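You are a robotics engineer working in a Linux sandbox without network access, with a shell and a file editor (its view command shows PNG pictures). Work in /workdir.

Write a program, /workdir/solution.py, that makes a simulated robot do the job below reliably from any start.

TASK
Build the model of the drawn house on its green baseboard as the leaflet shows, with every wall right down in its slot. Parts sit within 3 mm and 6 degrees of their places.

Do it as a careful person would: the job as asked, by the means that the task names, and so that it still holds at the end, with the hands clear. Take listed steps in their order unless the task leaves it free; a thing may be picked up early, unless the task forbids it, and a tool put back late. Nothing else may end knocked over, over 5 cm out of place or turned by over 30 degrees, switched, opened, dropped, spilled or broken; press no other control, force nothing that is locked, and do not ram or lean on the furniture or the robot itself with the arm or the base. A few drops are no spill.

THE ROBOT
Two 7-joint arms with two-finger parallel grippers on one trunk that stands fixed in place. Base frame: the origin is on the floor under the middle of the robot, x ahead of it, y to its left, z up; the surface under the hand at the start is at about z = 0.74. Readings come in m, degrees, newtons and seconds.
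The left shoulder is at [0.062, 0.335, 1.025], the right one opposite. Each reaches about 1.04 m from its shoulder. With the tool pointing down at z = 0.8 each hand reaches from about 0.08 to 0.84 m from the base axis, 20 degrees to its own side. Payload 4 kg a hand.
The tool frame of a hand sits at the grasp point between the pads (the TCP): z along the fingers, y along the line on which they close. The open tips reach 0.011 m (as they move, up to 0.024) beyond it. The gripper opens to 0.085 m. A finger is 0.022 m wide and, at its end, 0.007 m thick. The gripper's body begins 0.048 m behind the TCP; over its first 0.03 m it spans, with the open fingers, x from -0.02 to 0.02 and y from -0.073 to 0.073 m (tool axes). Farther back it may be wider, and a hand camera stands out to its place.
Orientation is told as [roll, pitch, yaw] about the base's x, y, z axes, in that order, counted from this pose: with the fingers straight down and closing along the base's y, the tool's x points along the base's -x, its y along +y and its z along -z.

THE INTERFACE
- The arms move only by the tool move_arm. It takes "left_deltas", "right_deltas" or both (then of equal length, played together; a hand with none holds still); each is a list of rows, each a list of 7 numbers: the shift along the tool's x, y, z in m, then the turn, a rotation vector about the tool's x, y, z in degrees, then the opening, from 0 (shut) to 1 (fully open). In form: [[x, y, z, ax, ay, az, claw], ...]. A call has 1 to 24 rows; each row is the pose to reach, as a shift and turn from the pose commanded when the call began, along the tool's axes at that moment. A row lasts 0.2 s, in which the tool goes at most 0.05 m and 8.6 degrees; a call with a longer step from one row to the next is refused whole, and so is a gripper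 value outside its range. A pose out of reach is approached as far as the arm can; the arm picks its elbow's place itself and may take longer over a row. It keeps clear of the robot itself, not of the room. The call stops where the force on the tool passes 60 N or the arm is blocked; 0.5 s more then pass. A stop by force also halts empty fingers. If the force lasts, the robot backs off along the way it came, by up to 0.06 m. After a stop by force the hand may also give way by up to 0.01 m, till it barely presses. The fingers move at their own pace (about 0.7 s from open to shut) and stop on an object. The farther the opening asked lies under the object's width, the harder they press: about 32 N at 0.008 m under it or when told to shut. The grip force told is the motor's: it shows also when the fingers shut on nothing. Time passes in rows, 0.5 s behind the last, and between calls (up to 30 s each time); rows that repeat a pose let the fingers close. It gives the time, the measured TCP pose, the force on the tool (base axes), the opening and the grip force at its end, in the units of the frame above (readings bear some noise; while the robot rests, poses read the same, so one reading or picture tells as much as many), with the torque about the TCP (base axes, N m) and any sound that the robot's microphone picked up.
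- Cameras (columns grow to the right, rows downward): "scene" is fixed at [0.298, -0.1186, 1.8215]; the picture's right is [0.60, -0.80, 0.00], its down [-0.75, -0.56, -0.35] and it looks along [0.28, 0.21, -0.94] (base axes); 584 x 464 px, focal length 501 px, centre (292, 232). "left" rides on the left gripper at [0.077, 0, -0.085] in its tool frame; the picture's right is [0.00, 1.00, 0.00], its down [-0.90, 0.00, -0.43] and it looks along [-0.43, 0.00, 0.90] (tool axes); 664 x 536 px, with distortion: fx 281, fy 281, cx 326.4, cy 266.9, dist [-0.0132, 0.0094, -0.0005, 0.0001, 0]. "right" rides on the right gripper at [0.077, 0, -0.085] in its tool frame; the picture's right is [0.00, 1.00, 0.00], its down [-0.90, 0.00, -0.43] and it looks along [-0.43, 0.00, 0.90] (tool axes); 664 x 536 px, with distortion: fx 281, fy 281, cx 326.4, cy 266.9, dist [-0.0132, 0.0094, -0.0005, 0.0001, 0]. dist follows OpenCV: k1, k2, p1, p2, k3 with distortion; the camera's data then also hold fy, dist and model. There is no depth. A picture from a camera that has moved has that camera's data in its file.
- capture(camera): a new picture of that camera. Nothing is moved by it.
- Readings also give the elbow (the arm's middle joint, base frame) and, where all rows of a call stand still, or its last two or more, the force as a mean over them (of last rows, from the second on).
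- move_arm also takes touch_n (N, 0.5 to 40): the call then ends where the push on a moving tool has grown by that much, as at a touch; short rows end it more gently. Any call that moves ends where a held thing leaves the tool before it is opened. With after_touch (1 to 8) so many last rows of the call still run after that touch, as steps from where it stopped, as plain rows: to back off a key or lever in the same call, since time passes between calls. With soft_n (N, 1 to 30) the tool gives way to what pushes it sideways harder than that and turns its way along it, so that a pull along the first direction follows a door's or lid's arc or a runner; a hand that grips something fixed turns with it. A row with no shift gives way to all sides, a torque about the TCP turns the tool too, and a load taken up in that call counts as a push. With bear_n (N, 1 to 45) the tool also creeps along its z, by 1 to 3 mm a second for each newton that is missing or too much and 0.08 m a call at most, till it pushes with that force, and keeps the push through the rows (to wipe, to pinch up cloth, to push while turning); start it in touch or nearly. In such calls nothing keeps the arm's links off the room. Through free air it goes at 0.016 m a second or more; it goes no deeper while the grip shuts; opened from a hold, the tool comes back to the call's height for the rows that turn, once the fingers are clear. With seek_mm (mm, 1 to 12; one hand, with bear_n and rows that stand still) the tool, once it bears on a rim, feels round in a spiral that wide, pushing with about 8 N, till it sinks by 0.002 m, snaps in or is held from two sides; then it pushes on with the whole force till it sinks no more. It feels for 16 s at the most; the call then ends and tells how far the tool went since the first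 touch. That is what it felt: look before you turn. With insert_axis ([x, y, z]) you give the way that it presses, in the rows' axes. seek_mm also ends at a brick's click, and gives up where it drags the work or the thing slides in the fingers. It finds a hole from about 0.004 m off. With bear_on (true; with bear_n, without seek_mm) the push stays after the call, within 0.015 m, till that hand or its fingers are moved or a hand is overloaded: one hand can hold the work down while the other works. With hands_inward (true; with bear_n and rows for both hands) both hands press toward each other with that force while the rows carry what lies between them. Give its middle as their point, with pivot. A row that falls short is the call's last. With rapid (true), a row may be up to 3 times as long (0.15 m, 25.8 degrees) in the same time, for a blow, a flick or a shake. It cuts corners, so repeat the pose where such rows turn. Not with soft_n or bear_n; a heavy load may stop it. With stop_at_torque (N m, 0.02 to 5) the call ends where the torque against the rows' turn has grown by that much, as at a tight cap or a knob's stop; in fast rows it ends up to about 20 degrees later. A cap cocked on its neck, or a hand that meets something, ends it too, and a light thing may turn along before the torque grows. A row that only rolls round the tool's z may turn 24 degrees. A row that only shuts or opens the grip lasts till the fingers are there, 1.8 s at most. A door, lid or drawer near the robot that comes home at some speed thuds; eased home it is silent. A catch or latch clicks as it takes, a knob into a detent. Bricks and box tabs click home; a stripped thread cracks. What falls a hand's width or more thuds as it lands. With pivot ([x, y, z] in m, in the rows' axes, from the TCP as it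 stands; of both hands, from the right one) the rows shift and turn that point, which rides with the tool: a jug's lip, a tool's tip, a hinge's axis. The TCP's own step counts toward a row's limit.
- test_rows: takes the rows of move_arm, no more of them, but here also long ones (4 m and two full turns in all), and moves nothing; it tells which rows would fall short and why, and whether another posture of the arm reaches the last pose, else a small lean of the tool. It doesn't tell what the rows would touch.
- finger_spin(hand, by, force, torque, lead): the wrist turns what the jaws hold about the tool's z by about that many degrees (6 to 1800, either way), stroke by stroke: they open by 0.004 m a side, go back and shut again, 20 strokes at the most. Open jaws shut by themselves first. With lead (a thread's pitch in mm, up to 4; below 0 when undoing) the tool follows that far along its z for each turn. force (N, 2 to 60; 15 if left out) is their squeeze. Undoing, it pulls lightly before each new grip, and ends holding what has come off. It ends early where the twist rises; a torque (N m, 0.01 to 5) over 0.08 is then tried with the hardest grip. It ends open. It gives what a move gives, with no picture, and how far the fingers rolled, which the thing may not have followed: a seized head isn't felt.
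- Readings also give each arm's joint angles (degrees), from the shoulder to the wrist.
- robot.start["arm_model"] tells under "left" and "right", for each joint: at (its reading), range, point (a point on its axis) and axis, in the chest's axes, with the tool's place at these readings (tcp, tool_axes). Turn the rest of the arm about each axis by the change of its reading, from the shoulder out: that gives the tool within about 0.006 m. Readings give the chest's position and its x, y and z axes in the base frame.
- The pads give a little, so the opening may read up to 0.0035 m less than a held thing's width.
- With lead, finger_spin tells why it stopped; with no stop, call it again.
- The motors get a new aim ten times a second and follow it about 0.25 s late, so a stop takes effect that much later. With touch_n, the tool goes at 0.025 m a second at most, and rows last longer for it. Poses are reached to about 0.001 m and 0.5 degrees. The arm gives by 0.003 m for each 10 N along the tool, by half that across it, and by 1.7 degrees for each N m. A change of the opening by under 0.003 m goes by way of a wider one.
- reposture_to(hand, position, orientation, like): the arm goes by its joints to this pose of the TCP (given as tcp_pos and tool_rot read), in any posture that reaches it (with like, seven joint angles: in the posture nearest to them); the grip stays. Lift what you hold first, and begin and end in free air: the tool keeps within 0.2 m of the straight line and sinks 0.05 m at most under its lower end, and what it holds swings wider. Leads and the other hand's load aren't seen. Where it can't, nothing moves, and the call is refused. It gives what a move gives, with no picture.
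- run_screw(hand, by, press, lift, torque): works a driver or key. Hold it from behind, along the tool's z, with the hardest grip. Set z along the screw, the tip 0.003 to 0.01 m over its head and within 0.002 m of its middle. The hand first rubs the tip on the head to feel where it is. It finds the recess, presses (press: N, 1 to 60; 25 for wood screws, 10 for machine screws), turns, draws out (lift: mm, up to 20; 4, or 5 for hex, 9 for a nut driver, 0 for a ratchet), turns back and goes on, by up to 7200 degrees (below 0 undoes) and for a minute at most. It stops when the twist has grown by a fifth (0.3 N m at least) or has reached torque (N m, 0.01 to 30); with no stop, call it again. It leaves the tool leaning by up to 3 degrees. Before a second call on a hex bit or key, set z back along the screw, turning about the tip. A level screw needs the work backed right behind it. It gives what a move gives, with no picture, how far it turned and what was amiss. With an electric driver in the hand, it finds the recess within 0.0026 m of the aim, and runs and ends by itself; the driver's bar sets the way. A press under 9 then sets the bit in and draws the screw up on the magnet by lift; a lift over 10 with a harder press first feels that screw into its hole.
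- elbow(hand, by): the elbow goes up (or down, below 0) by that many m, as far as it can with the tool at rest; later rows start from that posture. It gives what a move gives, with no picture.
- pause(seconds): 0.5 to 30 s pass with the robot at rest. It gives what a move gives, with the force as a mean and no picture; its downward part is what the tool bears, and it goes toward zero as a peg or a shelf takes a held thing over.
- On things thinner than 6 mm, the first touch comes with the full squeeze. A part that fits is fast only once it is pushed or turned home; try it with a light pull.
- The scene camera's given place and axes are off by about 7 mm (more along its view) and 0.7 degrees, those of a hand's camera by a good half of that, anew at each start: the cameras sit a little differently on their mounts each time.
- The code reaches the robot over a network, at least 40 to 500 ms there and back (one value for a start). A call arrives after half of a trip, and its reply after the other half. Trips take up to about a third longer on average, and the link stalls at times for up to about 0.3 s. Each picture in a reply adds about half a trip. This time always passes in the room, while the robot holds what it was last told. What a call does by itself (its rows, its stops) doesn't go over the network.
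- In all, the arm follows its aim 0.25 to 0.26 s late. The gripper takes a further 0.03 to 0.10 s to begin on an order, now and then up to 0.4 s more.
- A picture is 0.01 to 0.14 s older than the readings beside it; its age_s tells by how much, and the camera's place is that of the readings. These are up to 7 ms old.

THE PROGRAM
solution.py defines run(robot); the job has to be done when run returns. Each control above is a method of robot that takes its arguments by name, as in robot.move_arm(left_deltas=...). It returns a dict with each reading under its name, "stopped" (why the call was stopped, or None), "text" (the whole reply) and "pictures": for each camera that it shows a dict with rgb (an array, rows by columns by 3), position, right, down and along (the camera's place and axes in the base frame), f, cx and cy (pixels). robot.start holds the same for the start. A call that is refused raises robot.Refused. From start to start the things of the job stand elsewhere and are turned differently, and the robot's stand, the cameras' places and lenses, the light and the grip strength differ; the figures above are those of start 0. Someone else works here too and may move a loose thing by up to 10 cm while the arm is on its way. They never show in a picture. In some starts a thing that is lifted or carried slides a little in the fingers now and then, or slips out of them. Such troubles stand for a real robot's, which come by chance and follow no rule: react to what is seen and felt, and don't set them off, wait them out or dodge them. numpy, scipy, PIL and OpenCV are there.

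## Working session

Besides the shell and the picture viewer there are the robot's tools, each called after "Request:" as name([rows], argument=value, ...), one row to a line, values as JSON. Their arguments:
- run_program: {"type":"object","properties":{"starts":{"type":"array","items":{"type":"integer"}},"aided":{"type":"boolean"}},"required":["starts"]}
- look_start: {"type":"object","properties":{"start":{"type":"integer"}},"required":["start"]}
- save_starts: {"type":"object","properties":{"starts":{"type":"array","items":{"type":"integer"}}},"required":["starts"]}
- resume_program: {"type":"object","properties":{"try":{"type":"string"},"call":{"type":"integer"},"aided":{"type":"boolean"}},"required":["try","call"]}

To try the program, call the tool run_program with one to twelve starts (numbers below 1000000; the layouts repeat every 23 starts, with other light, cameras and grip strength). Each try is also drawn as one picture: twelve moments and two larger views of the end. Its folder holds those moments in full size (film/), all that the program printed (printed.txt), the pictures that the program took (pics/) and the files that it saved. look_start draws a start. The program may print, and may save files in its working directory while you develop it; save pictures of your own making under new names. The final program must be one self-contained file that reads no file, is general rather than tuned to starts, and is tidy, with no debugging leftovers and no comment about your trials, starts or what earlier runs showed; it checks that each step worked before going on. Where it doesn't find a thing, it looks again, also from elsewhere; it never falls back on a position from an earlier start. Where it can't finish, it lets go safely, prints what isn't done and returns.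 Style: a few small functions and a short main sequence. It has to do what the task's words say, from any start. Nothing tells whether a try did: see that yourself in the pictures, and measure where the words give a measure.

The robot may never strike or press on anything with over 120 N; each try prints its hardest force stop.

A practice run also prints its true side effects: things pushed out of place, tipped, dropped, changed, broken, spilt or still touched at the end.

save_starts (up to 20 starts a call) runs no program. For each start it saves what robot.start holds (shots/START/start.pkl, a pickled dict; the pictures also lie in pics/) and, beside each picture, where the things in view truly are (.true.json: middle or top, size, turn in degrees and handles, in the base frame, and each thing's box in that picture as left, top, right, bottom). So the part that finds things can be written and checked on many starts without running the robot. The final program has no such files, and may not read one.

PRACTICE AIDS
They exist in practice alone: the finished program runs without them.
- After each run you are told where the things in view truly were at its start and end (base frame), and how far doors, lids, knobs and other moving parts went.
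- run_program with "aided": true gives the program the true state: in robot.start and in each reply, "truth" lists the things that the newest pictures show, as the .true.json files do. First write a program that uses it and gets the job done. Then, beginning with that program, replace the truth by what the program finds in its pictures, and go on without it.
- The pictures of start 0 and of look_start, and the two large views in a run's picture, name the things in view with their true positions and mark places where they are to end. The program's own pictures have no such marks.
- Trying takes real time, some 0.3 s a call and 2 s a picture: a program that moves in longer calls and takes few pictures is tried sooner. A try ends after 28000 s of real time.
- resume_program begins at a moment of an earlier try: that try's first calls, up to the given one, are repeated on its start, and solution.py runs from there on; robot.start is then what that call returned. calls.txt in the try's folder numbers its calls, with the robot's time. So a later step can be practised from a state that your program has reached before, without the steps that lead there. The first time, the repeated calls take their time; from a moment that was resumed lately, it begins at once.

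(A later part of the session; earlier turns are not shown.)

View /workdir/runs/023_start138/film.png

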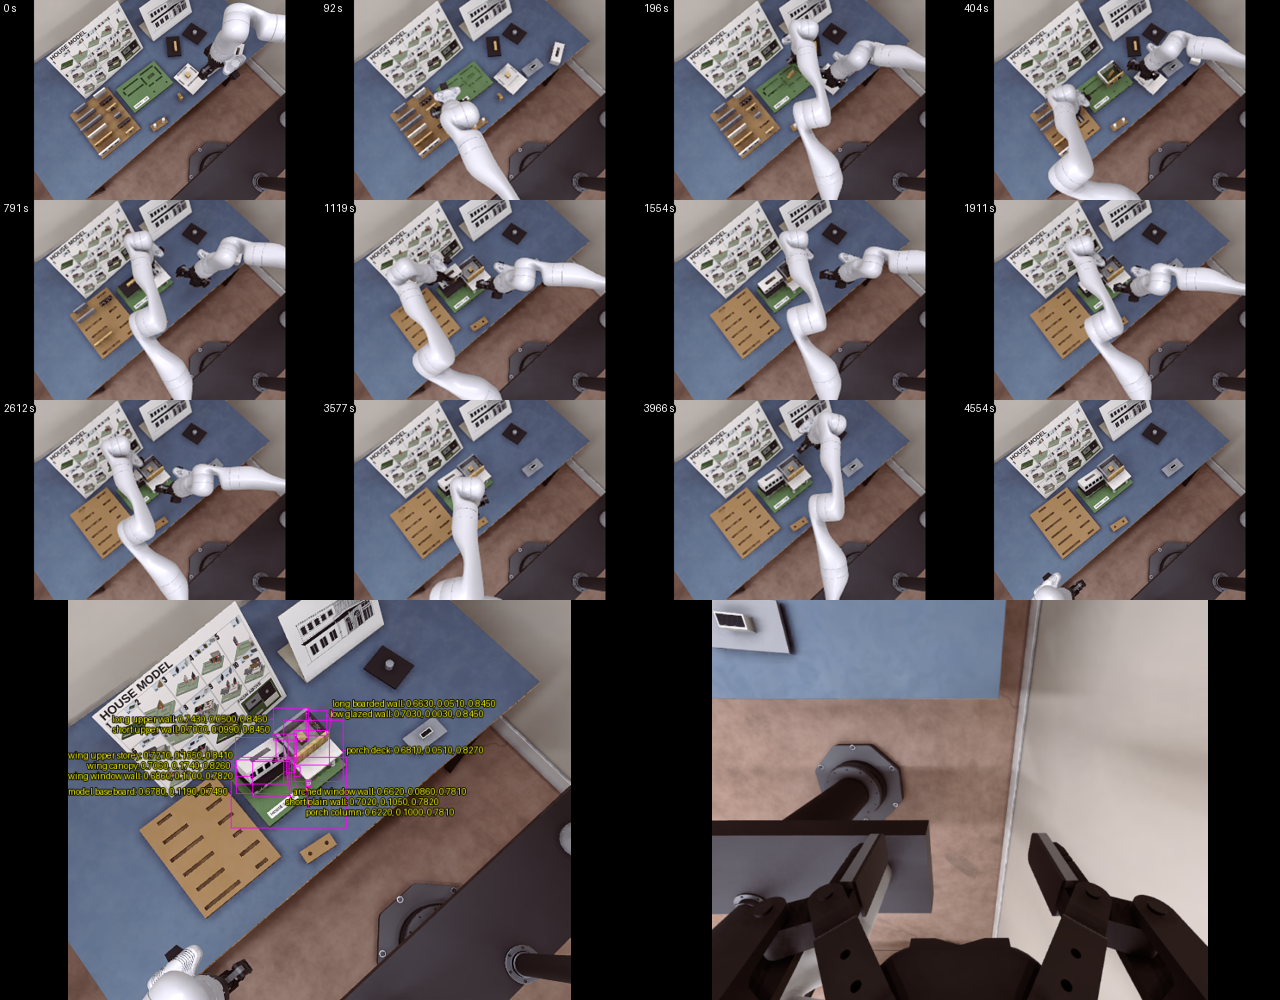

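```bash
cd /workdir; wc -l src/*; cat src/60_job*
```

```text
  201 src/10_geometry.py
  157 src/20_kit.py
  244 src/30_vision.py
  111 src/35_search.py
  170 src/40_arm.py
  208 src/50_plan.py
  557 src/60_job.py
   29 src/dev_drops.txt
   81 src/dev_tail.txt
 1758 total
# ---------------------------------------------------------------- the job

ARM_SPACING, TRIES = 150, 8


class Bench:
    """The two arms, and what they know of the things on the table."""

    def __init__(self, robot):
        self.arms = [Arm(robot, "left"), Arm(robot, "right")]
        self.stands, self.parts = make_kit()
        self.board = self.stands[0]
        self.table = np.zeros(PLAN.shape[:2])  # how far each cell of the plan lies within the bare table's rim
        self.under_way = None  # the part that has been taken up and not yet put down
        self.calibrated = False

    @property
    def things(self):
        return [thing for thing in self.stands + self.parts if thing.known]

    @property
    def missing(self):
        """The things that still stand as they were laid out, but at an unknown place; the largest first."""
        things = [thing for thing in self.stands + self.parts if thing.local is None and not thing.origin]
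        return sorted(things, key=lambda thing: -thing.shape.volume)

    @property
    def skyline(self):
        return max([TABLE_Z + 72] + [corners(t)[:, 2].max() for t in self.things if t.base not in self.arms])

    def group(self, thing):
        return [thing] + [part for part in self.parts if thing in part.chain[1:]]

    def decks(self, thing):
        return [part for part in self.group(thing)[1:] if isinstance(part, Deck)]

    def load(self, arm):
        return next((part for part in self.parts if part.base is arm), None)

    def besides(self, thing):
        return [other for other in self.things if thing not in other.chain]

    def other(self, arm):
        return self.arms[arm is self.arms[0]]

    def free_arm(self, near):
        return min(self.arms, key=lambda arm: (bool(self.load(arm)), norm(arm.shoulder - near)))

    def look(self, arm):
        return arm.look(self.other(arm))


def overhead(bench, arm, tool):
    """The tool pose, raised so that the hand and its load pass over everything."""
    load = np.vstack([corners(thing) for thing in bench.group(arm)])
    return shifted(tool, Z * max(0, bench.skyline + 20 - apply(tool @ inv(arm.pose), load)[:, 2].min()))


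def way_over(bench, arm, target):
    """The way to the target, or to above it, and whether it keeps clear of the other arm."""
    path, other = [arm.within_reach(overhead(bench, arm, tool)) for tool in arm.route(target)], bench.other(arm)
    return path, cdist(arm.spheres(np.array(path + [target])), other.spheres(other.pose)).min() > ARM_SPACING


def travel(bench, arm, target):
    path, clear = way_over(bench, arm, target)
    if not clear and target is not arm.rest:
        travel(bench, bench.other(arm), bench.other(arm).rest)
    if not arm.move(*path):
        raise Mishap(f"the {arm.name} arm was stopped on its way")


def watch(bench, arm, target):
    """Points the idle hand's camera at the target, from as near as the other arm allows."""
    for back, aside in ((150, 150), (170, 190), (170, 250), (-60, 250), (170, 310), (-60, 330), (50, 450)):
        for tool in arm.viewpoints(target, np.array([-back, aside * arm.outward, 200]))[:5]:
            if way_over(bench, arm, tool)[1]:
                return travel(bench, arm, tool)


def look_from(bench, arm, target, offset, twist=0):
    tools = arm.viewpoints(np.array(target), np.array(offset), twist)
    travel(bench, arm, tools[0] if tools else arm.rest)
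    return bench.look(arm)


def recognise(bench, thing, views):
    """Searches the views for a thing that stands by itself, and tells whether it was found."""
    group, found = bench.group(thing), [(0.35, None)]
    thing.put(np.eye(4))
    bodies = [Body(member.shape, member.pose) for member in group]
    guessed = [guess for view in views for guess in guesses(view, bodies, bench.besides(thing))]
    for score, place in sorted(guessed, key=lambda guess: -guess[0])[:6]:
        thing.put(place)
        fit(views, bench.things, thing, SLIDING, COARSE[2:])
        share = support(views, bench.things, thing)
        found.append((score * (share if bench.calibrated else 0.5 + share / 2), thing.pose))
    thing.put(max(found, key=lambda guess: guess[0])[1])
    note('recognise', thing.name, sorted([round(float(f[0]), 2) for f in found[1:]])[::-1], thing.known and to_step(thing.pose))  # DEV
    return thing.known


def map_table(bench, views):
    """Notes where the table top is: all that is blue, or hidden by a known thing."""
    seen = [(view.plan[BLUE] > 0) | (paint(view, bench.things, (0, 0), PLAN.shape[:2]) > 0) for view in views]
    top = cv2.morphologyEx(np.uint8(np.any([bench.table, *seen], 0)), cv2.MORPH_CLOSE, np.ones((5, 5)))
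    bench.table = cv2.distanceTransform(top, cv2.DIST_L2, 5) * CELL


def survey(bench, wanted):
    """Looks over the whole table, from further places while a wanted thing is missing."""
    for sideways, lean in ((250, 0), (100, 150), (400, -150)):
        views = [look_from(bench, arm, (x, sideways * arm.outward, TABLE_Z), (offset, lean * arm.outward, 400))
                 for arm in bench.arms for x, offset in ((540, -20), (720, -120))]
        if all([thing.known or recognise(bench, thing, views) for thing in wanted]):
            return map_table(bench, views)
    raise Mishap("cannot find the " + ", the ".join(thing.name for thing in wanted if not thing.known))


def calibrate(bench, arm):
    """Learns how the hand's camera sits on its mount, by looking at the board from all round."""
    board = bench.board
    views = [look_from(bench, arm, board.middle, (-100 + x, 50 * arm.outward + y, 230), twist)
             for x, y, twist in ((0, 70, -130), (-70, 0, -60), (70, 0, 0), (0, -70, 60), (-40, 40, 130))]
    _, mount = fit(views, [board], board, SLIDING, (20, 20, 14, 14) + COARSE, jitter=CAMERA_JITTER, mount=CAMERA_MOUNT)
    note('calibrate', arm.name, to_step(mount), to_step(board.pose), [support([view], [board], board) for view in views])  # DEV
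    if min(support([view], [board], board) for view in views) < 0.8:
        board.put(None)
        raise Mishap("the baseboard is not where it was")
    arm.mount = arm.mount @ mount


def follow(bench, thing, views):
    """Fits a thing anew, searching the views for it if it seems to have been moved, and gives its support."""
    enough = 0.8 if thing in bench.stands else 0.9
    share = settle(views, bench.things, thing, SEATED if thing.base else SLIDING, enough=enough)
    if share < enough and not thing.origin:
        near = thing.pose
        if not recognise(bench, thing, views) or support(views, bench.things, thing) < share + 0.1:
            thing.put(near)
        else:  # DEV
            note('MOVED', thing.name, share, to_step(inv(near) @ thing.pose))  # DEV
    return support(views, bench.things, thing)


def follow_decks(bench, stand, views):
    """Fits those decks on a stand anew that the views show well."""
    for deck in bench.decks(stand):
        before = deck.local
        if settle(views, bench.things, deck, SHIFTING, enough=0.8) < 0.7:
            deck.local = before
    bench.decks(stand) and note('decks', *[x for d in bench.decks(stand) for x in (d.name[0], support(views, bench.things, d), to_step(inv(d.ideal) @ d.pose)[[0, 1, 5]])])  # DEV


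def relocate(bench, thing, views):
    """Measures where a thing is, and takes it as lost if the views do not show it."""
    share = follow(bench, thing, views)
    snap(bench, views, 'relocate', thing, share, to_step(thing.local))  # DEV
    if share < 0.45:
        thing.lose()
        raise Mishap(f"the {thing.name} is not where it was")
    if thing in bench.stands:
        fit(views, bench.things, thing, SLIDING, LOCAL, jitter=CAMERA_JITTER)
        follow_decks(bench, thing, views)


def sight(bench, part, arms):
    """Takes a picture with each of the hands, and measures the part and the stand that it is on."""
    views = [bench.look(arm) for arm in arms]
    for thing in dict.fromkeys([part.chain[-1], part]):
        relocate(bench, thing, views)
    return views


def covered(bench, part):
    above = [other for other in bench.parts if other.known and other.in_place and other.middle[2] > part.middle[2] + 15]
    return clearance(Body(part.shape, shifted(part.pose, 9 * Z)), above) < -1


def examine(bench, part):
    """Looks at a part from both of its sides, to be sure how it sits on its base, or else which way round it stands."""
    arm, across = bench.free_arm(part.middle), part.pose[:3, 1] * [100, 100, 0]
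    views = [look_from(bench, arm, part.middle, side * across + [-40, 0, 250]) for side in (1, -1)]
    if not part.base:
        recognise(bench, part, views)
        return
    relocate(bench, part.chain[-1], views)
    before = part.pose  # DEV
    share = settle(views, bench.things, part, LEANING, part.pose, enough=0.8)
    snap(bench, views, 'examine', part, share, to_step(inv(before) @ part.pose))  # DEV
    if share < 0.45:
        part.lose()


def review(bench, stand, views):
    """Examines those uncovered parts on a stand that the views do not show as they were left."""
    parts = [part for part in bench.group(stand)[1:] if not covered(bench, part)]
    for part in [part for part in parts if support(views, bench.things, part, trust=30) < 0.6]:
        if part.known:
            examine(bench, part)


def free_spots(bench, part):
    """Places to set the part down: on the table, and on the bare corner of the baseboard."""
    sizes = abs(part.shape.hull - part.shape.middle).max(0)
    spots = PLAN[::12, ::12][bench.table[::12, ::12] > norm(sizes) + 15]
    spots = spots[Solids(bench.besides(part)).distance(spots + 10 * Z) > np.median(sizes) + 10]
    nearest = sorted(spots, key=lambda spot: max(norm(spot - arm.shoulder) for arm in bench.arms))
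    return [apply(bench.board.pose, np.array([-70, -45, 18])), *nearest[:20]]


def choose_move(bench, part, due):
    """The part's next move: towards its place if it is due, or else just out of the way."""
    others, goals = bench.besides(part), part.seat.pose @ part.places if due else []
    move, cost = plan_move(bench.arms, part, others, goals)
    if cost > 2 * REGRIP_COST:
        stops = resting_places(part, others, free_spots(bench, part))
        move, cost = plan_move(bench.arms, part, others, goals if due else [place for place, _ in stops], stops)
    move and note('plan', part.name, move.arm.name, 'w', move.width, 'final', move.final and due, 'cost', cost, 'lean', angle(-(part.pose @ move.grip)[2, 2]), to_step(move.place))  # DEV
    return move


def remoteness(bench, place):
    """How far the nearer arm would have to stretch for the back wall, were the baseboard at that place."""
    wrists = apply(place, np.array([(62 + aside, 64, 360) for aside in (-200, 200)]))
    return cdist(wrists, [arm.shoulder for arm in bench.arms]).min()


def draw_board_nearer(bench):
    """Pulls the baseboard a little by its back edge, if the arms could hardly reach its back slots."""
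    if bench.missing:
        survey(bench, bench.missing)
    board, others, pulls = bench.board, bench.besides(bench.board), []
    if remoteness(bench, board.pose) < FULL_REACH - 8:
        return
    for arm, nearer, skew, spin, lean in product(bench.arms, range(8, 37, 4), (-1, 0, 1), (-90, 90), (10, 20, 30)):
        place = board.pose @ pose(y=-nearer, yaw=skew * nearer / 4)
        hook = pose(roll=lean) @ pose(yaw=spin) @ DOWN
        outline = apply(hook, gripper(OPEN).edges[:, :3])
        tips = outline[outline[:, 2] < outline[:, 2].min() + 14]
        hook = shifted(hook, [0, 82, 4] - tips.min(0) * [0, 1, 1])
        tools = np.array([board.pose @ shifted(hook, 6 * Y), place @ hook, place @ shifted(hook, 6 * Y)])
        if min(clearance(Body(BOARD, place), others), clearance(Body(gripper(OPEN), tools[0]), others)) > 5:
            cost = max(remoteness(bench, place), FULL_REACH - 40) + nearer / 2 + arm.strain(tools).sum()
            pulls.append((cost, arm, tools, place))
    if pulls:
        _, arm, (behind, pulled, free), place = min(pulls, key=lambda pull: pull[0])
        note('pull', arm.name, remoteness(bench, board.pose), _, to_step(behind), to_step(pulled))  # DEV
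        travel(bench, arm, shifted(behind, 60 * Z))
        relocate(bench, board, [bench.look(arm)])
        if not arm.move(behind, stride=5, touch_n=5):
            raise Mishap("the fingers met something behind the baseboard")
        arm.move(pulled, free, stride=2, touch_n=25)
        board.put(place)
        travel(bench, arm, shifted(free, 100 * Z))
        relocate(bench, board, [bench.look(arm)])


def take_hold(bench, part, move):
    arm, planned = move.arm, part.pose @ move.grip
    travel(bench, arm, withdrawn(planned, 60))
    sight(bench, part, [arm])
    tool = part.pose @ move.grip
    if norm(to_step(inv(planned) @ tool)) > 15:
        raise Mishap(f"the {part.name} has moved")
    arm.opening = min(move.width + FINGER_ROOM, OPEN)
    if not (arm.move(withdrawn(tool, 32), stride=15) and arm.move(tool, stride=4, touch_n=5)):
        raise Mishap(f"the fingers met something above the {part.name}")
    arm.set_fingers(0)
    note('at grip', to_step(inv(tool) @ arm.pose), arm.gap)  # DEV
    if abs(arm.gap - move.width) > 4:
        raise Mishap(f"the fingers missed the {part.name}")


def pick(bench, part, move):
    take_hold(bench, part, move)
    arm = move.arm
    way, lifted = way_out(part, bench.besides(part)), shifted(arm.pose, 12 * Z)
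    bench.under_way, part.origin, part.base, part.local = part, part.whereabouts(), arm, inv(move.grip)
    if not arm.move(lifted, shifted(lifted, 50 * norm(way[:2]) * way), stride=4):
        raise Mishap(f"the {part.name} did not come up")


def hanging_frame(tool):
    """A frame between the pads, with y across them and z the way that a part would slide."""
    across, down = tool[:3, 1], -uphill(tool)
    return frame(np.c_[np.cross(across, down), across, down], apply(tool, 12 * Z))


def measure(bench, arm, part, goal):
    """Measures with both cameras where the goal is, and how the part sits in the fingers."""
    if arm.gap < 4:
        raise Mishap(f"the {part.name} slipped out of the fingers")
    views = [bench.look(arm), bench.look(bench.other(arm))]
    if goal.base:
        relocate(bench, goal.chain[-1], views)
    before = part.local  # DEV
    share = settle(views, bench.things, part, GRIPPED, hanging_frame(arm.pose))
    snap(bench, views, 'measure', part, share, to_step(inv(goal.pose) @ part.pose), 'slip', to_step(inv(before) @ part.local), 'gap', arm.gap)  # DEV
    if share < 0.4:
        raise Mishap(f"cannot see how the {part.name} sits in the fingers")


def bring(arm, part, goal, *offsets, **how):
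    return arm.move(*(shifted(goal.pose, offset) @ inv(part.local) for offset in offsets), **how)


def roomy_side(bench, arm, part, goal):
    """A small shift that keeps the part and the fingers off the neighbours while they go down past them."""
    def room(shift):
        place = shifted(goal.pose, shift + (part.depth + 5) * Z)
        ghosts = Body(part.shape, place), Body(arm.shape, place @ inv(part.local))
        return min(3.5, *(clearance(ghost, bench.besides(part)) for ghost in ghosts))

    return max([np.zeros(3), *(3 * CIRCLE @ goal.pose[:3, :3].T * [1, 1, 0])], key=room)


def hover(bench, arm, part, goal, height):
    """Carries the part over its goal, sets it straight there, and lowers it to that height."""
    aside = roomy_side(bench, arm, part, goal)
    travel(bench, arm, shifted(goal.pose, aside + (height + 18) * Z) @ inv(part.local))
    watch(bench, bench.other(arm), goal.middle)
    measure(bench, arm, part, goal)
    level = max(part.middle[2] - goal.middle[2] - 8, height)
    if not bring(arm, part, goal, aside + level * Z, aside + height * Z, stride=5, touch_n=5):
        raise Mishap(f"the {part.name} met something on its way down")


def insert(bench, arm, part, goal, depth):
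    """Lowers the part from just over its goal till it is right down, feeling for the hole where nothing can shift."""
    firm = not any(isinstance(thing, Deck) for thing in [part, *goal.chain])
    for attempt in range(4):
        measure(bench, arm, part, goal)
        bring(arm, part, goal, (depth + 2.5) * Z, -3 * Z, -0.5 * Z, stride=1.2, touch_n=8)
        note('down', to_step(inv(goal.pose) @ part.pose))  # DEV
        if attempt and firm and part.middle[2] - goal.middle[2] > 2.2:
            arm.seek()
            note('seek', to_step(inv(goal.pose) @ part.pose)[:3])  # DEV
        if arm.gap > 4 and part.middle[2] - goal.middle[2] < 2.2:
            return
        bring(arm, part, goal, (depth + 6) * Z, stride=3)
    review(bench, bench.board, [bench.look(bench.other(arm))])
    raise Mishap(f"the {part.name} does not go in")


def let_go(bench, arm):
    arm.set_fingers(arm.gap + FINGER_ROOM)
    arm.move(withdrawn(arm.pose, 30), overhead(bench, arm, withdrawn(arm.pose, 60)), stride=15)
    arm.set_fingers(OPEN)


def put_down(bench, part, goal):
    arm, depth = part.base, part.depth if goal.base else 0
    hover(bench, arm, part, goal, depth + 8)
    insert(bench, arm, part, goal, depth)
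    part.put(goal.pose, goal.base)
    let_go(bench, arm)
    views = sight(bench, part, bench.arms)
    note('placed', part.name, to_step(inv(goal.pose) @ part.pose))  # DEV
    bench.under_way = None
    review(bench, part.chain[-1], views)


def straighten(bench, deck):
    """Slides a shifted deck back, holding it or a part that stands on it; tells whether there was a hold."""
    holds = [(*plan_move(bench.arms, part, bench.besides(part), [part.pose]), part)
             for part in riders(deck, bench.things) if len(bench.group(part)) == 1]
    if not any(move for move, _, _ in holds):
        return False
    move, _, part = min(holds, key=lambda hold: hold[1])
    note('STRAIGHTEN', deck.name, deck.astray, 'by', part.name, move.arm.name, move.width, _)  # DEV
    arm = move.arm
    take_hold(bench, part, move)
    watch(bench, bench.other(arm), deck.middle)
    for _ in range(6):
        sight(bench, bench.board, bench.arms)
        if deck.astray < 1:
            break
        arm.move(between(arm.pose, deck.ideal @ inv(deck.pose) @ arm.pose, 3)[0], stride=1, touch_n=6)
    let_go(bench, arm)
    review(bench, bench.board, sight(bench, part, bench.arms))
    return True


def spot_fallen(bench, part, views, spot):
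    """Searches the views for a lost part, and notes it as seated if it turns out to be in its place."""
    discover(views, bench.things, bench.table, part, spot)
    snap_fallen(bench, views, part, spot)  # DEV
    if part.known and part.seat.known:
        part.put(part.pose, part.seat)
        if not part.in_place:
            part.put(part.pose)


def search_round(bench, part, spot):
    """Looks for a fallen part from four sides of a spot, and gives the views if it is there."""
    views = [look_from(bench, bench.free_arm(spot), (*spot[:2], TABLE_Z + 30), offset)
             for offset in ((30, 0, 280), (-40, 130, 250), (-160, 0, 240), (-40, -130, 250))]
    spot_fallen(bench, part, views, spot)
    return views if part.known else None


def check_surroundings(bench, spot, views):
    """Measures what a falling part may have hit round a spot, and looks for what it has knocked over."""
    standing = bench.things
    for stand in bench.stands:
        if Solids([stand]).distance(spot[None]) < 120:
            follow(bench, stand, views)
            follow_decks(bench, stand, views)
            review(bench, stand, views)
    for part in standing:
        if part.local is None:
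            spot_fallen(bench, part, views, part.last_seen[:3, 3])


def find_fallen(bench, part):
    """Searches back along the way that a part came and then all round, and takes a second, closer look."""
    lost = apply(part.last_seen, part.shape.middle)
    back = part.origin.middle - lost
    for offset in (0, *150 * CIRCLE[::2]):
        if search_round(bench, part, lost + unit(back) * min(40, norm(back)) + offset):
            spot = part.middle
            part.lose()
            if views := search_round(bench, part, spot):
                return check_surroundings(bench, spot, views)
    raise Mishap(f"cannot find the {part.name}")


def push_free(bench, part):
    """Pushes a fallen part that no grip can take into the open."""
    arm, first, last, place = plan_push(bench.arms, part, bench.besides(part), bench.table)
    note('drag', part.name, arm.name, to_step(first), to_step(last))  # DEV
    travel(bench, arm, shifted(first, 60 * Z))
    arm.set_fingers(0)
    arm.move(shifted(first, 30 * Z), stride=15)
    if not arm.move(first, stride=4, touch_n=5):
        raise Mishap(f"the fingers met something beside the {part.name}")
    way = unit(last[:3, 3] - first[:3, 3])
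    if not arm.move(last, stride=4, touch_n=3.5):
        part.jams.append(way)
    note('push end', to_step(inv(last) @ arm.pose), 'expected', apply(place, part.shape.middle), heading(place[:3, 0]))  # DEV
    free = shifted(arm.pose, -4 * way)
    arm.move(free, overhead(bench, arm, free), stride=10)
    arm.set_fingers(OPEN)
    part.origin = part.whereabouts()
    part.put(place)
    part.lose()


def move_on(bench, part, due):
    """Makes one move with a part."""
    if not part.origin or part.base is part.seat:
        examine(bench, part)
    if not part.known:
        raise Mishap(f"the {part.name} is not where it was")
    if part.in_place:
        bench.under_way = None
    elif part.base is part.seat and len(bench.group(part)) > 1:
        if not straighten(bench, part):
            raise Mishap(f"cannot get at the {part.name}")
    elif move := choose_move(bench, part, due):
        goal = Thing("goal", part.shape)
        goal.put(move.place, part.seat if due and move.final else None)
        if part.base is not move.arm:
            pick(bench, part, move)
        put_down(bench, part, goal)
    elif part.base:
        raise Mishap(f"no grip would take the {part.name} to its place")
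    else:
        push_free(bench, part)


def true_up(bench):
    """Straightens the decks that have begun to shift."""
    for deck in reversed(bench.decks(bench.board)):
        if deck.known and deck.astray > 1.8:
            straighten(bench, deck)


def build(bench, parts):
    """Searches and makes moves till these parts are in place."""
    for _ in range(12):
        due = next((part for part in parts if not part.in_place), None)
        part = bench.under_way or due
        if bench.missing:
            survey(bench, bench.missing)
        elif not due:
            return true_up(bench)
        elif not part.known:
            find_fallen(bench, part)
        else:
            move_on(bench, part, part is due)
    raise Mishap("the parts are still not in place")


def back_off(bench):
    """Lifts both hands clear after a mishap, and notes what they have dropped or may have nudged."""
    if bench.under_way and bench.under_way.known and not bench.under_way.base:
        bench.under_way.lose()
    for arm in bench.arms:
        if bench.load(arm) and arm.gap < 4:
            bench.load(arm).lose()
        if not bench.load(arm) and arm.opening < OPEN:
            let_go(bench, arm)
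        arm.move(overhead(bench, arm, arm.pose), stride=10)
        if arm.bend < 0:
            arm.move(shifted(arm.pose, 80 * Z))
            arm.raise_elbow()


def persist(bench, step, *details):
    """Does a step, again after each mishap up to a limit, and tells whether it got done."""
    for tries_left in reversed(range(TRIES)):
        try:
            step(bench, *details)
            return True
        except Mishap as mishap:
            note('MISHAP', mishap)  # DEV
            print("Trying again:" if tries_left else "Giving up:", mishap)
            back_off(bench)
    return False


def get_ready(bench):
    for arm in bench.arms:
        arm.raise_elbow()
    survey(bench, [bench.board])
    for arm in bench.arms:
        calibrate(bench, arm)
    bench.calibrated = True
    survey(bench, bench.missing)


def put_back(bench):
    """Returns a held part to where it was taken from."""
    for part in filter(None, map(bench.load, bench.arms)):
        put_down(bench, part, part.origin)


def stand_clear(bench):
    for arm in bench.arms:
        if bench.load(arm):
            arm.move(shifted(arm.pose, (TABLE_Z - arm.pose[2, 3]) * Z), stride=5, touch_n=4)
            bench.load(arm).lose()
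            let_go(bench, arm)
        travel(bench, arm, arm.rest)


def run(robot):
    bench = Bench(robot)
    if persist(bench, get_ready) and persist(bench, draw_board_nearer):
        stages = [bench.parts[:count + 1] for count in range(len(bench.parts))]
        if not all(persist(bench, build, parts) for parts in stages + [bench.parts]):
            persist(bench, put_back)
    persist(bench, stand_clear)
    left = [part.name for part in bench.parts if not part.in_place]
    print("Not in place: " + ", ".join(left) if left else "The house is built.")
```

```bash
cd /workdir; cat src/20_kit*; cat src/35_search*
```

```text
# ---------------------------------------------------------------- the kit

Wall = namedtuple("Wall", "length tab colour in_rack in_house")
GROUND_WALLS = {
    "tall glazed wall": Wall(70, 56, DARK, (61, -75), (110, 24, 90)),
    "short plain wall": Wall(70, 50, LIGHT, (61, 125), (14, 24, 90)),
    "arched door wall": Wall(57, 43, WOOD, (61, 25), (85.5, -16, 0)),
    "arched window wall": Wall(46, 32, WOOD, (61, -125), (33, -16, 0)),
    "long plain wall": Wall(104, 88, LIGHT, (-61, -25), (62, 64, 0)),
    "wing end wall": Wall(34, 22, LIGHT, (61, -25), (-106, 34, 90)),
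    "wing window wall": Wall(119, 103, LIGHT, (-61, -125), (-50.5, 12, 0)),
    "wing back wall": Wall(119, 96, LIGHT, (-61, 25), (-50.5, 56, 0)),
}
UPPER_WALLS = {
    "low glazed wall": Wall(70, 44, DARK, (61, 75), (48, 22, 90)),
    "short upper wall": Wall(70, 38, LIGHT, (-61, 125), (-48, 22, 90)),
    "long boarded wall": Wall(104, 80, WOOD, (-61, -75), (0, -18, 0)),
    "long upper wall": Wall(104, 72, LIGHT, (-61, 75), (0, 62, 0)),
}
COLUMNS = {"left column": (-25, (20, -56)), "right column": (25, (104, -56))}


def slots(walls, z):
    sizes = [(9, w.tab + 1) if w.in_house[2] else (w.tab + 1, 9) for w in walls.values()]
    return [mark((*w.in_house[:2], z), *size) for w, size in zip(walls.values(), sizes)]


def wall_shape(wall, height):
    body, tab = box(0, 0, wall.length, 8, 8, height, wall.colour), box(0, 0, wall.tab, 8, 0, 8, wall.colour, bevel=1.5)
    frames = [mark((0, 4.3 * side, height / 2 + 3.3), 63, height - 12.5, facing=side * Y, bright=True)
              for side in (-1, 1) if wall.colour == DARK]
    ends = [box(side * (wall.tab / 2 - 8), 0, 16, 8, 0, height) for side in (-1, 1) if wall.tab > 60]
    spans = [Handle(span, [2]) for span in (box(0, 0, wall.tab, 8, 0, height), *ends)]
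    return Shape(body, tab, *frames, handles=[Handle(body, [0, 1]), *spans])


def slab(plate, knob, *details):
    return Shape(plate, knob, *details, handles=[Handle(knob, [0, 1])])


BOARD = Shape(box(0, 0, 260, 164, 0, 18, GREEN), mark((-68, -60, 18), 90, 20, LIGHT), mark((62, 24, 18), 41, 17),
              *slots(GROUND_WALLS, 18), *(hole((*place, 18), 9.6) for _, place in COLUMNS.values()))
RACK = Shape(box(-9, 0, 236, 286, 0, 14, WOOD),
             *(mark((*wall.in_rack, 14), wall.tab + 4, 10) for wall in (GROUND_WALLS | UPPER_WALLS).values()))
HOLDER = Shape(box(0, 0, 90, 36, 0, 14, WOOD), *(hole((x, 0, 14), 9.6) for x, _ in COLUMNS.values()))
COLUMN = Shape(cylinder(12.4, 10, 27), cylinder(14, 27, 30), cylinder(12.4, 30, 58), cylinder(8.2, 0, 7),
               cylinder(15, 10, 7, rim=True), cylinder(15, 58, 61, rim=True),
               handles=[Handle(cylinder(15, 7, 47), [0, 1], 23), Handle(cylinder(14, 33, 54), [0, 1])])
STAIRS = Shape(*(box(5 * i - 17.5, 0, 5, 16, 0, 13.5 + 5.5 * i, WOOD, 1.5) for i in range(8)),
               handles=[Handle(box(8, 0, 24, 16, 0, 46), [1]), Handle(box(0, 0, 40, 16, 0, 13), [0])])
PORCH_DECK = slab(box(0, 0, 116, 140, 5, 17, LIGHT), box(0, 22, 20, 24, 17, 39, WOOD),
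                  box(0, 22, 87, 71, 0, 5, LIGHT), *slots(UPPER_WALLS, 17))
WING_DECK = slab(box(0, 0, 118.5, 74, 5, 17), box(6.75, 9, 56, 14, 17, 32, WOOD), box(6.75, 9, 103, 35, 0, 5))
WING_ROOF = slab(box(0, 0, 112, 58, 7, 12, LIGHT), box(0, 0, 36, 16, 12, 26, LIGHT),
                 box(0, 0, 56, 14, 0, 7, LIGHT), mark((0, 0, 26), 31.7, 11.7, DARK))
MAIN_ROOF = slab(box(0, 0, 110, 94, 5, 11), cylinder(24, 11, 28, rim=True), box(0, 0, 87, 71, 0, 5))
STOREY = Shape(box(0, 0, 116, 52, 0, 40, LIGHT), mark((0, 0, 40), 57, 15),
               *(mark((22 * i, 26 * side, 22), 15.5, 17.5, DARK, side * Y) for i in range(-2, 3) for side in (-1, 1)),
               handles=[Handle(box(0, 0, 116, 52, 0, 40), [1, 2])])


class Thing:
    """A shape that rides on its base (a thing or a hand), or stands by itself; local is None while it is lost."""

    def __init__(self, name, shape, base=None, local=None):
        self.name, self.shape, self.base, self.local = name, shape, base, local
        self.last_seen = self.origin = None

    @property
    def known(self):
        return self.local is not None and (self.base is None or self.base.known)

    @property
    def pose(self):
        return self.base.pose @ self.local if self.base else self.local

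    @property
    def ideal(self):
        return self.pose

    @property
    def middle(self):
        return apply(self.pose, self.shape.middle)

    @property
    def chain(self):
        """The thing itself, then all that it rides on."""
        return [self] + (self.base.chain if self.base else [])

    def put(self, place, base=None):
        self.base, self.local = base, inv(base.pose) @ place if base else place

    def lose(self):
        self.last_seen = self.pose
        self.put(None)


class Part(Thing):
    """A thing that belongs at a place on its seat, goes in by some depth and fits in so many ways round."""

    def __init__(self, name, shape, seat, place, depth, ways, base=None, local=None):
        super().__init__(name, shape, base, local)
        self.seat, self.depth = seat, depth
        self.places = np.array([place @ pose(yaw=360 * i / ways) for i in range(ways)])
        self.origin = base and self.whereabouts()  # where it was last taken from, or is to be
        self.jams = []  # the directions in which it would not be pushed

    def whereabouts(self):
        return Thing(self.name, self.shape, self.base, self.local)

    @property
    def ideal(self):
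        """Where it belongs as measured from the baseboard, the nearest way round."""
        return min(self.seat.ideal @ self.places, key=lambda place: norm(place - self.pose))

    @property
    def astray(self):
        """How far sideways it is from there, counting its turn too."""
        return norm(apply(self.ideal - self.pose, 50 * CIRCLE)[:, :2], axis=1).max()

    @property
    def in_place(self):
        if self.base is not self.seat:
            return False
        offset = apply(self.local, self.shape.middle) - apply(self.places[0], self.shape.middle)
        return norm(offset[:2]) < 2.5 and offset[2] < 1.5 and angle(self.local[2, 2]) < 3


class Deck(Part):
    """A part that lies on top of walls, and can shift as they lean in their slots."""


def wall_parts(walls, height, rack, seat, foot):
    return [Part(name, wall_shape(w, height), seat, pose(*w.in_house[:2], foot, w.in_house[2]), 7, 2,
                 rack, pose(*w.in_rack, 7)) for name, w in walls.items()]


def make_kit():
    """The board, the rack and the column holder, and then the parts in the leaflet's order."""
    board, rack, holder = Thing("baseboard", BOARD), Thing("wall rack", RACK), Thing("column holder", HOLDER)
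    wing_deck = Deck("wing deck", WING_DECK, board, pose(-55.75, 25, 67), 5, 1)
    porch_deck = Deck("porch deck", PORCH_DECK, board, pose(62, 2, 67), 5, 1)
    storey = Part("wing storey", STOREY, wing_deck, pose(6.75, 9, 17), 15, 2)
    return [board, rack, holder], [
        Part("staircase", STAIRS, board, pose(62, 24, 10), 8, 1),
        *wall_parts(GROUND_WALLS, 61, rack, board, 11),
        *(Part(name, COLUMN, board, pose(*place, 11), 7, 16, holder, pose(x, 0, 7))
          for name, (x, place) in COLUMNS.items()),
        wing_deck,
        porch_deck,
        *wall_parts(UPPER_WALLS, 55, rack, porch_deck, 10),
        storey,
        Part("wing roof", WING_ROOF, storey, pose(0, 0, 33), 7, 2),
        Deck("main roof", MAIN_ROOF, porch_deck, pose(0, 22, 60), 5, 2),
    ]


# ---------------------------------------------------------------- finding a part that has fallen

SCOPE, DIRECTIONS, BROOD = 300, 12, 20
PATCH = np.dstack([*np.mgrid[-SCOPE:SCOPE, -SCOPE:SCOPE], np.zeros((2 * SCOPE, 2 * SCOPE))])
FLIPS = Rotation.create_group("O").as_matrix()


def patch_cells(points, spot):
    """Where points on the table lie on the patch round a spot, as rows and columns."""
    return np.moveaxis(np.int32(np.clip(points[..., :2] - spot[:2] + SCOPE + 0.5, 0, 2 * SCOPE - 1)), -1, 0)


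class Clues:
    """What a view shows round a spot on the table, apart from what the known things explain."""

    def __init__(self, view, spot, shape, known):
        self.view, self.spot, self.edges = view, spot, shape.few_edges
        lookup, solids = np.float32(view.pixels(PATCH + spot)), Solids(known + view.hands)
        patch = cv2.remap(view.rgb, lookup, None, cv2.INTER_LINEAR, borderMode=cv2.BORDER_REPLICATE)
        lines = cv2.Canny(np.uint8(patch), 12, 30, L2gradient=True)
        explained = np.vstack([visible_edges(view, thing, solids)[0] for thing in known])
        for cell in patch_cells(view.onto_table(explained), spot).T:
            cv2.circle(lines, cell[::-1], 2, 0, -1)
        slopes = np.angle(((np.gradient(patch, axis=1) - 1j * np.gradient(patch, axis=0)) ** 2).sum(2))
        layers = [lines * (np.cos(slopes - 2 * np.pi * i / DIRECTIONS) > 0.82) for i in range(DIRECTIONS)]
        self.distances = np.array([cv2.distanceTransform(~layer, cv2.DIST_L2, 3) for layer in layers])
        fits = view.colours[[LIGHT, DARK] + [WOOD] * any(piece.colour != LIGHT for piece in shape.pieces)].sum(0)
        self.foreign = 1 - cv2.dilate(cv2.remap(ramp(fits, 0, 1), lookup, None, cv2.INTER_LINEAR), np.ones((11, 11)))
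        self.cover = solids.heights((PATCH + spot)[1::3, 1::3], view.eye)
        self.cover[((lookup < 0) | (lookup > view.rgb.shape[1::-1])).any(2)[1::3, 1::3]] = np.inf

    def evidence(self, places, tolerance):
        """How strongly the view speaks for each of many poses of the shape."""
        points, along, first, second = (self.edges[:, i:i + 3] @ places[:, :3, :3].swapaxes(1, 2) for i in (0, 3, 6, 9))
        points += places[:, None, :3, 3]
        if self.edges[:, 12].any():
            points += self.edges[:, 12:13] * unit(np.cross(along, self.view.eye - points))
        rays, (row, column) = points - self.view.eye, patch_cells(self.view.onto_table(points), self.spot)
        slope = heading((along - rays * along[..., 2:] / rays[..., 2:]).transpose(2, 0, 1))
        layers = np.int32(np.round(np.array([slope, slope + 90]) / 180 * DIRECTIONS)) % DIRECTIONS
        match, clutter = ramp(self.distances[layers, row, column], tolerance, 0)
        faced = np.minimum((rays * first).sum(2), (rays * second).sum(2)) < 0
        shown = faced & (points[..., 2] + tolerance > self.cover[row // 3, column // 3])
        return (shown * (match - 0.8 * clutter - 0.2 - self.foreign[row, column])).mean(1)


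def about_middle(shape, rotations, middles):
    """A stack of poses with these rotations and the shape's middle at these points."""
    places = np.tile(np.eye(4), (len(rotations), 1, 1))
    places[:, :3, :3], places[:, :3, 3] = rotations, middles - rotations @ shape.middle
    return places


def scatter(shape, spot, ground, count=8000):
    """Random poses round the spot, some of them flat on a side, lowered onto the ground."""
    flat = turn(CHANCE.uniform(0, 360, (count, 1)) * Z) @ CHANCE.choice(FLIPS, count)
    rotations = turn(CHANCE.normal(size=(count, 3)) * CHANCE.choice([0, 15, 30], (count, 1))) @ flat
    places = about_middle(shape, rotations, spot + CHANCE.normal(size=(count, 3)) * [55, 55, 0])
    points = shape.few_edges[:, :3] @ rotations.swapaxes(1, 2) + places[:, None, :3, 3]
    places[:, 2, 3] += np.percentile(ground[tuple(patch_cells(points, spot) // 3)] - points[..., 2], 95, axis=1)
    return places


def climb(clues, shape, places, table):
    """Lets poses over the table climb towards the evidence in ever finer steps, and gives the best distinct ones."""
    broods = places[:, None]
    for kept, tolerance in ((4000, 10), (2000, 8), (800, 6), (300, 5), (200, 4), (100, 3), (100, 3)):
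        scores = [sum(clue.evidence(np.vstack(some), tolerance) for clue in clues) for some in np.split(broods, 20)]
        scores = np.reshape(scores, broods.shape[:2]) - (table[plan_cells(apply(broods, shape.middle))] == 0)
        best = broods[np.arange(len(broods)), scores.argmax(1)][np.argsort(-scores.max(1))[:kept]]
        parents, spread = best.repeat(BROOD, 0), np.tile(np.linspace(0, tolerance / 2, BROOD), kept)
        shifts, turns = CHANCE.normal(0, spread[:, None], (2, len(parents), 3))
        broods = about_middle(shape, turn(1.5 * turns) @ parents[:, :3, :3], apply(parents, shape.middle) + shifts)
        broods = broods.reshape(kept, BROOD, 4, 4)
    return distinct(best, 10, 10)


def laid_flat(shape, place, others):
    """The nearest pose in which the shape lies flat on what is under it; None on uneven ground."""
    face = place[:3, np.ptp(shape.hull, axis=0).argmin()]
    rotation = turn(swing(np.copysign(1, face[2]) * face, Z)) @ place[:3, :3]
    flat = about_middle(shape, rotation[None], apply(place, shape.middle))[0]
    points = apply(flat, np.vstack([shape.middle, shape.hull, shape.edges[:, :3]]))
    ground = Solids(others).heights([points * [1, 1, 0] + TABLE_Z * Z], points[0] + 1e5 * Z)[0]
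    return shifted(flat, (ground[0] - points[:, 2].min()) * Z) if ground[0] > ground.max() - 1 else None


def discover(views, known, table, part, near):
    """Puts the part in the pose near a point that the views bear out best; it stays lost if none is convincing."""
    spot = np.array([*near[:2], TABLE_Z])
    clues = [Clues(view, spot, part.shape, known) for view in views]
    ground = Solids(known).heights((PATCH + spot)[1::3, 1::3], spot + 1e5 * Z)

    def judged(place):
        part.put(place)
        fit(views, known + [part], part, TUMBLED)
        evidence = sum(clue.evidence(part.pose[None], 3)[0] for clue in clues)
        return evidence * support(views, known + [part], part), part.pose

    places = climb(clues, part.shape, np.vstack([scatter(part.shape, spot, ground) for _ in range(20)]), table)
    _, best = max(map(judged, [part.last_seen, *places]), key=lambda found: found[0])
    flips = about_middle(part.shape, best[:3, :3] @ FLIPS, apply(best, part.shape.middle))
    merit, best = max(map(judged, flips), key=lambda found: found[0])
    part.merit = merit, best  # DEV
    flat, slack = laid_flat(part.shape, best, known), min(np.median(np.ptp(part.shape.hull, axis=0)) / 10, 3.5)
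    if flat is not None and norm(apply(flat - best, part.shape.hull), axis=1).max() < slack:
        best = flat
    twins = best @ inv(part.places[0]) @ part.places
    part.put(max(twins, key=lambda twin: twin[2, 1]) if merit > 0.35 else None)
```

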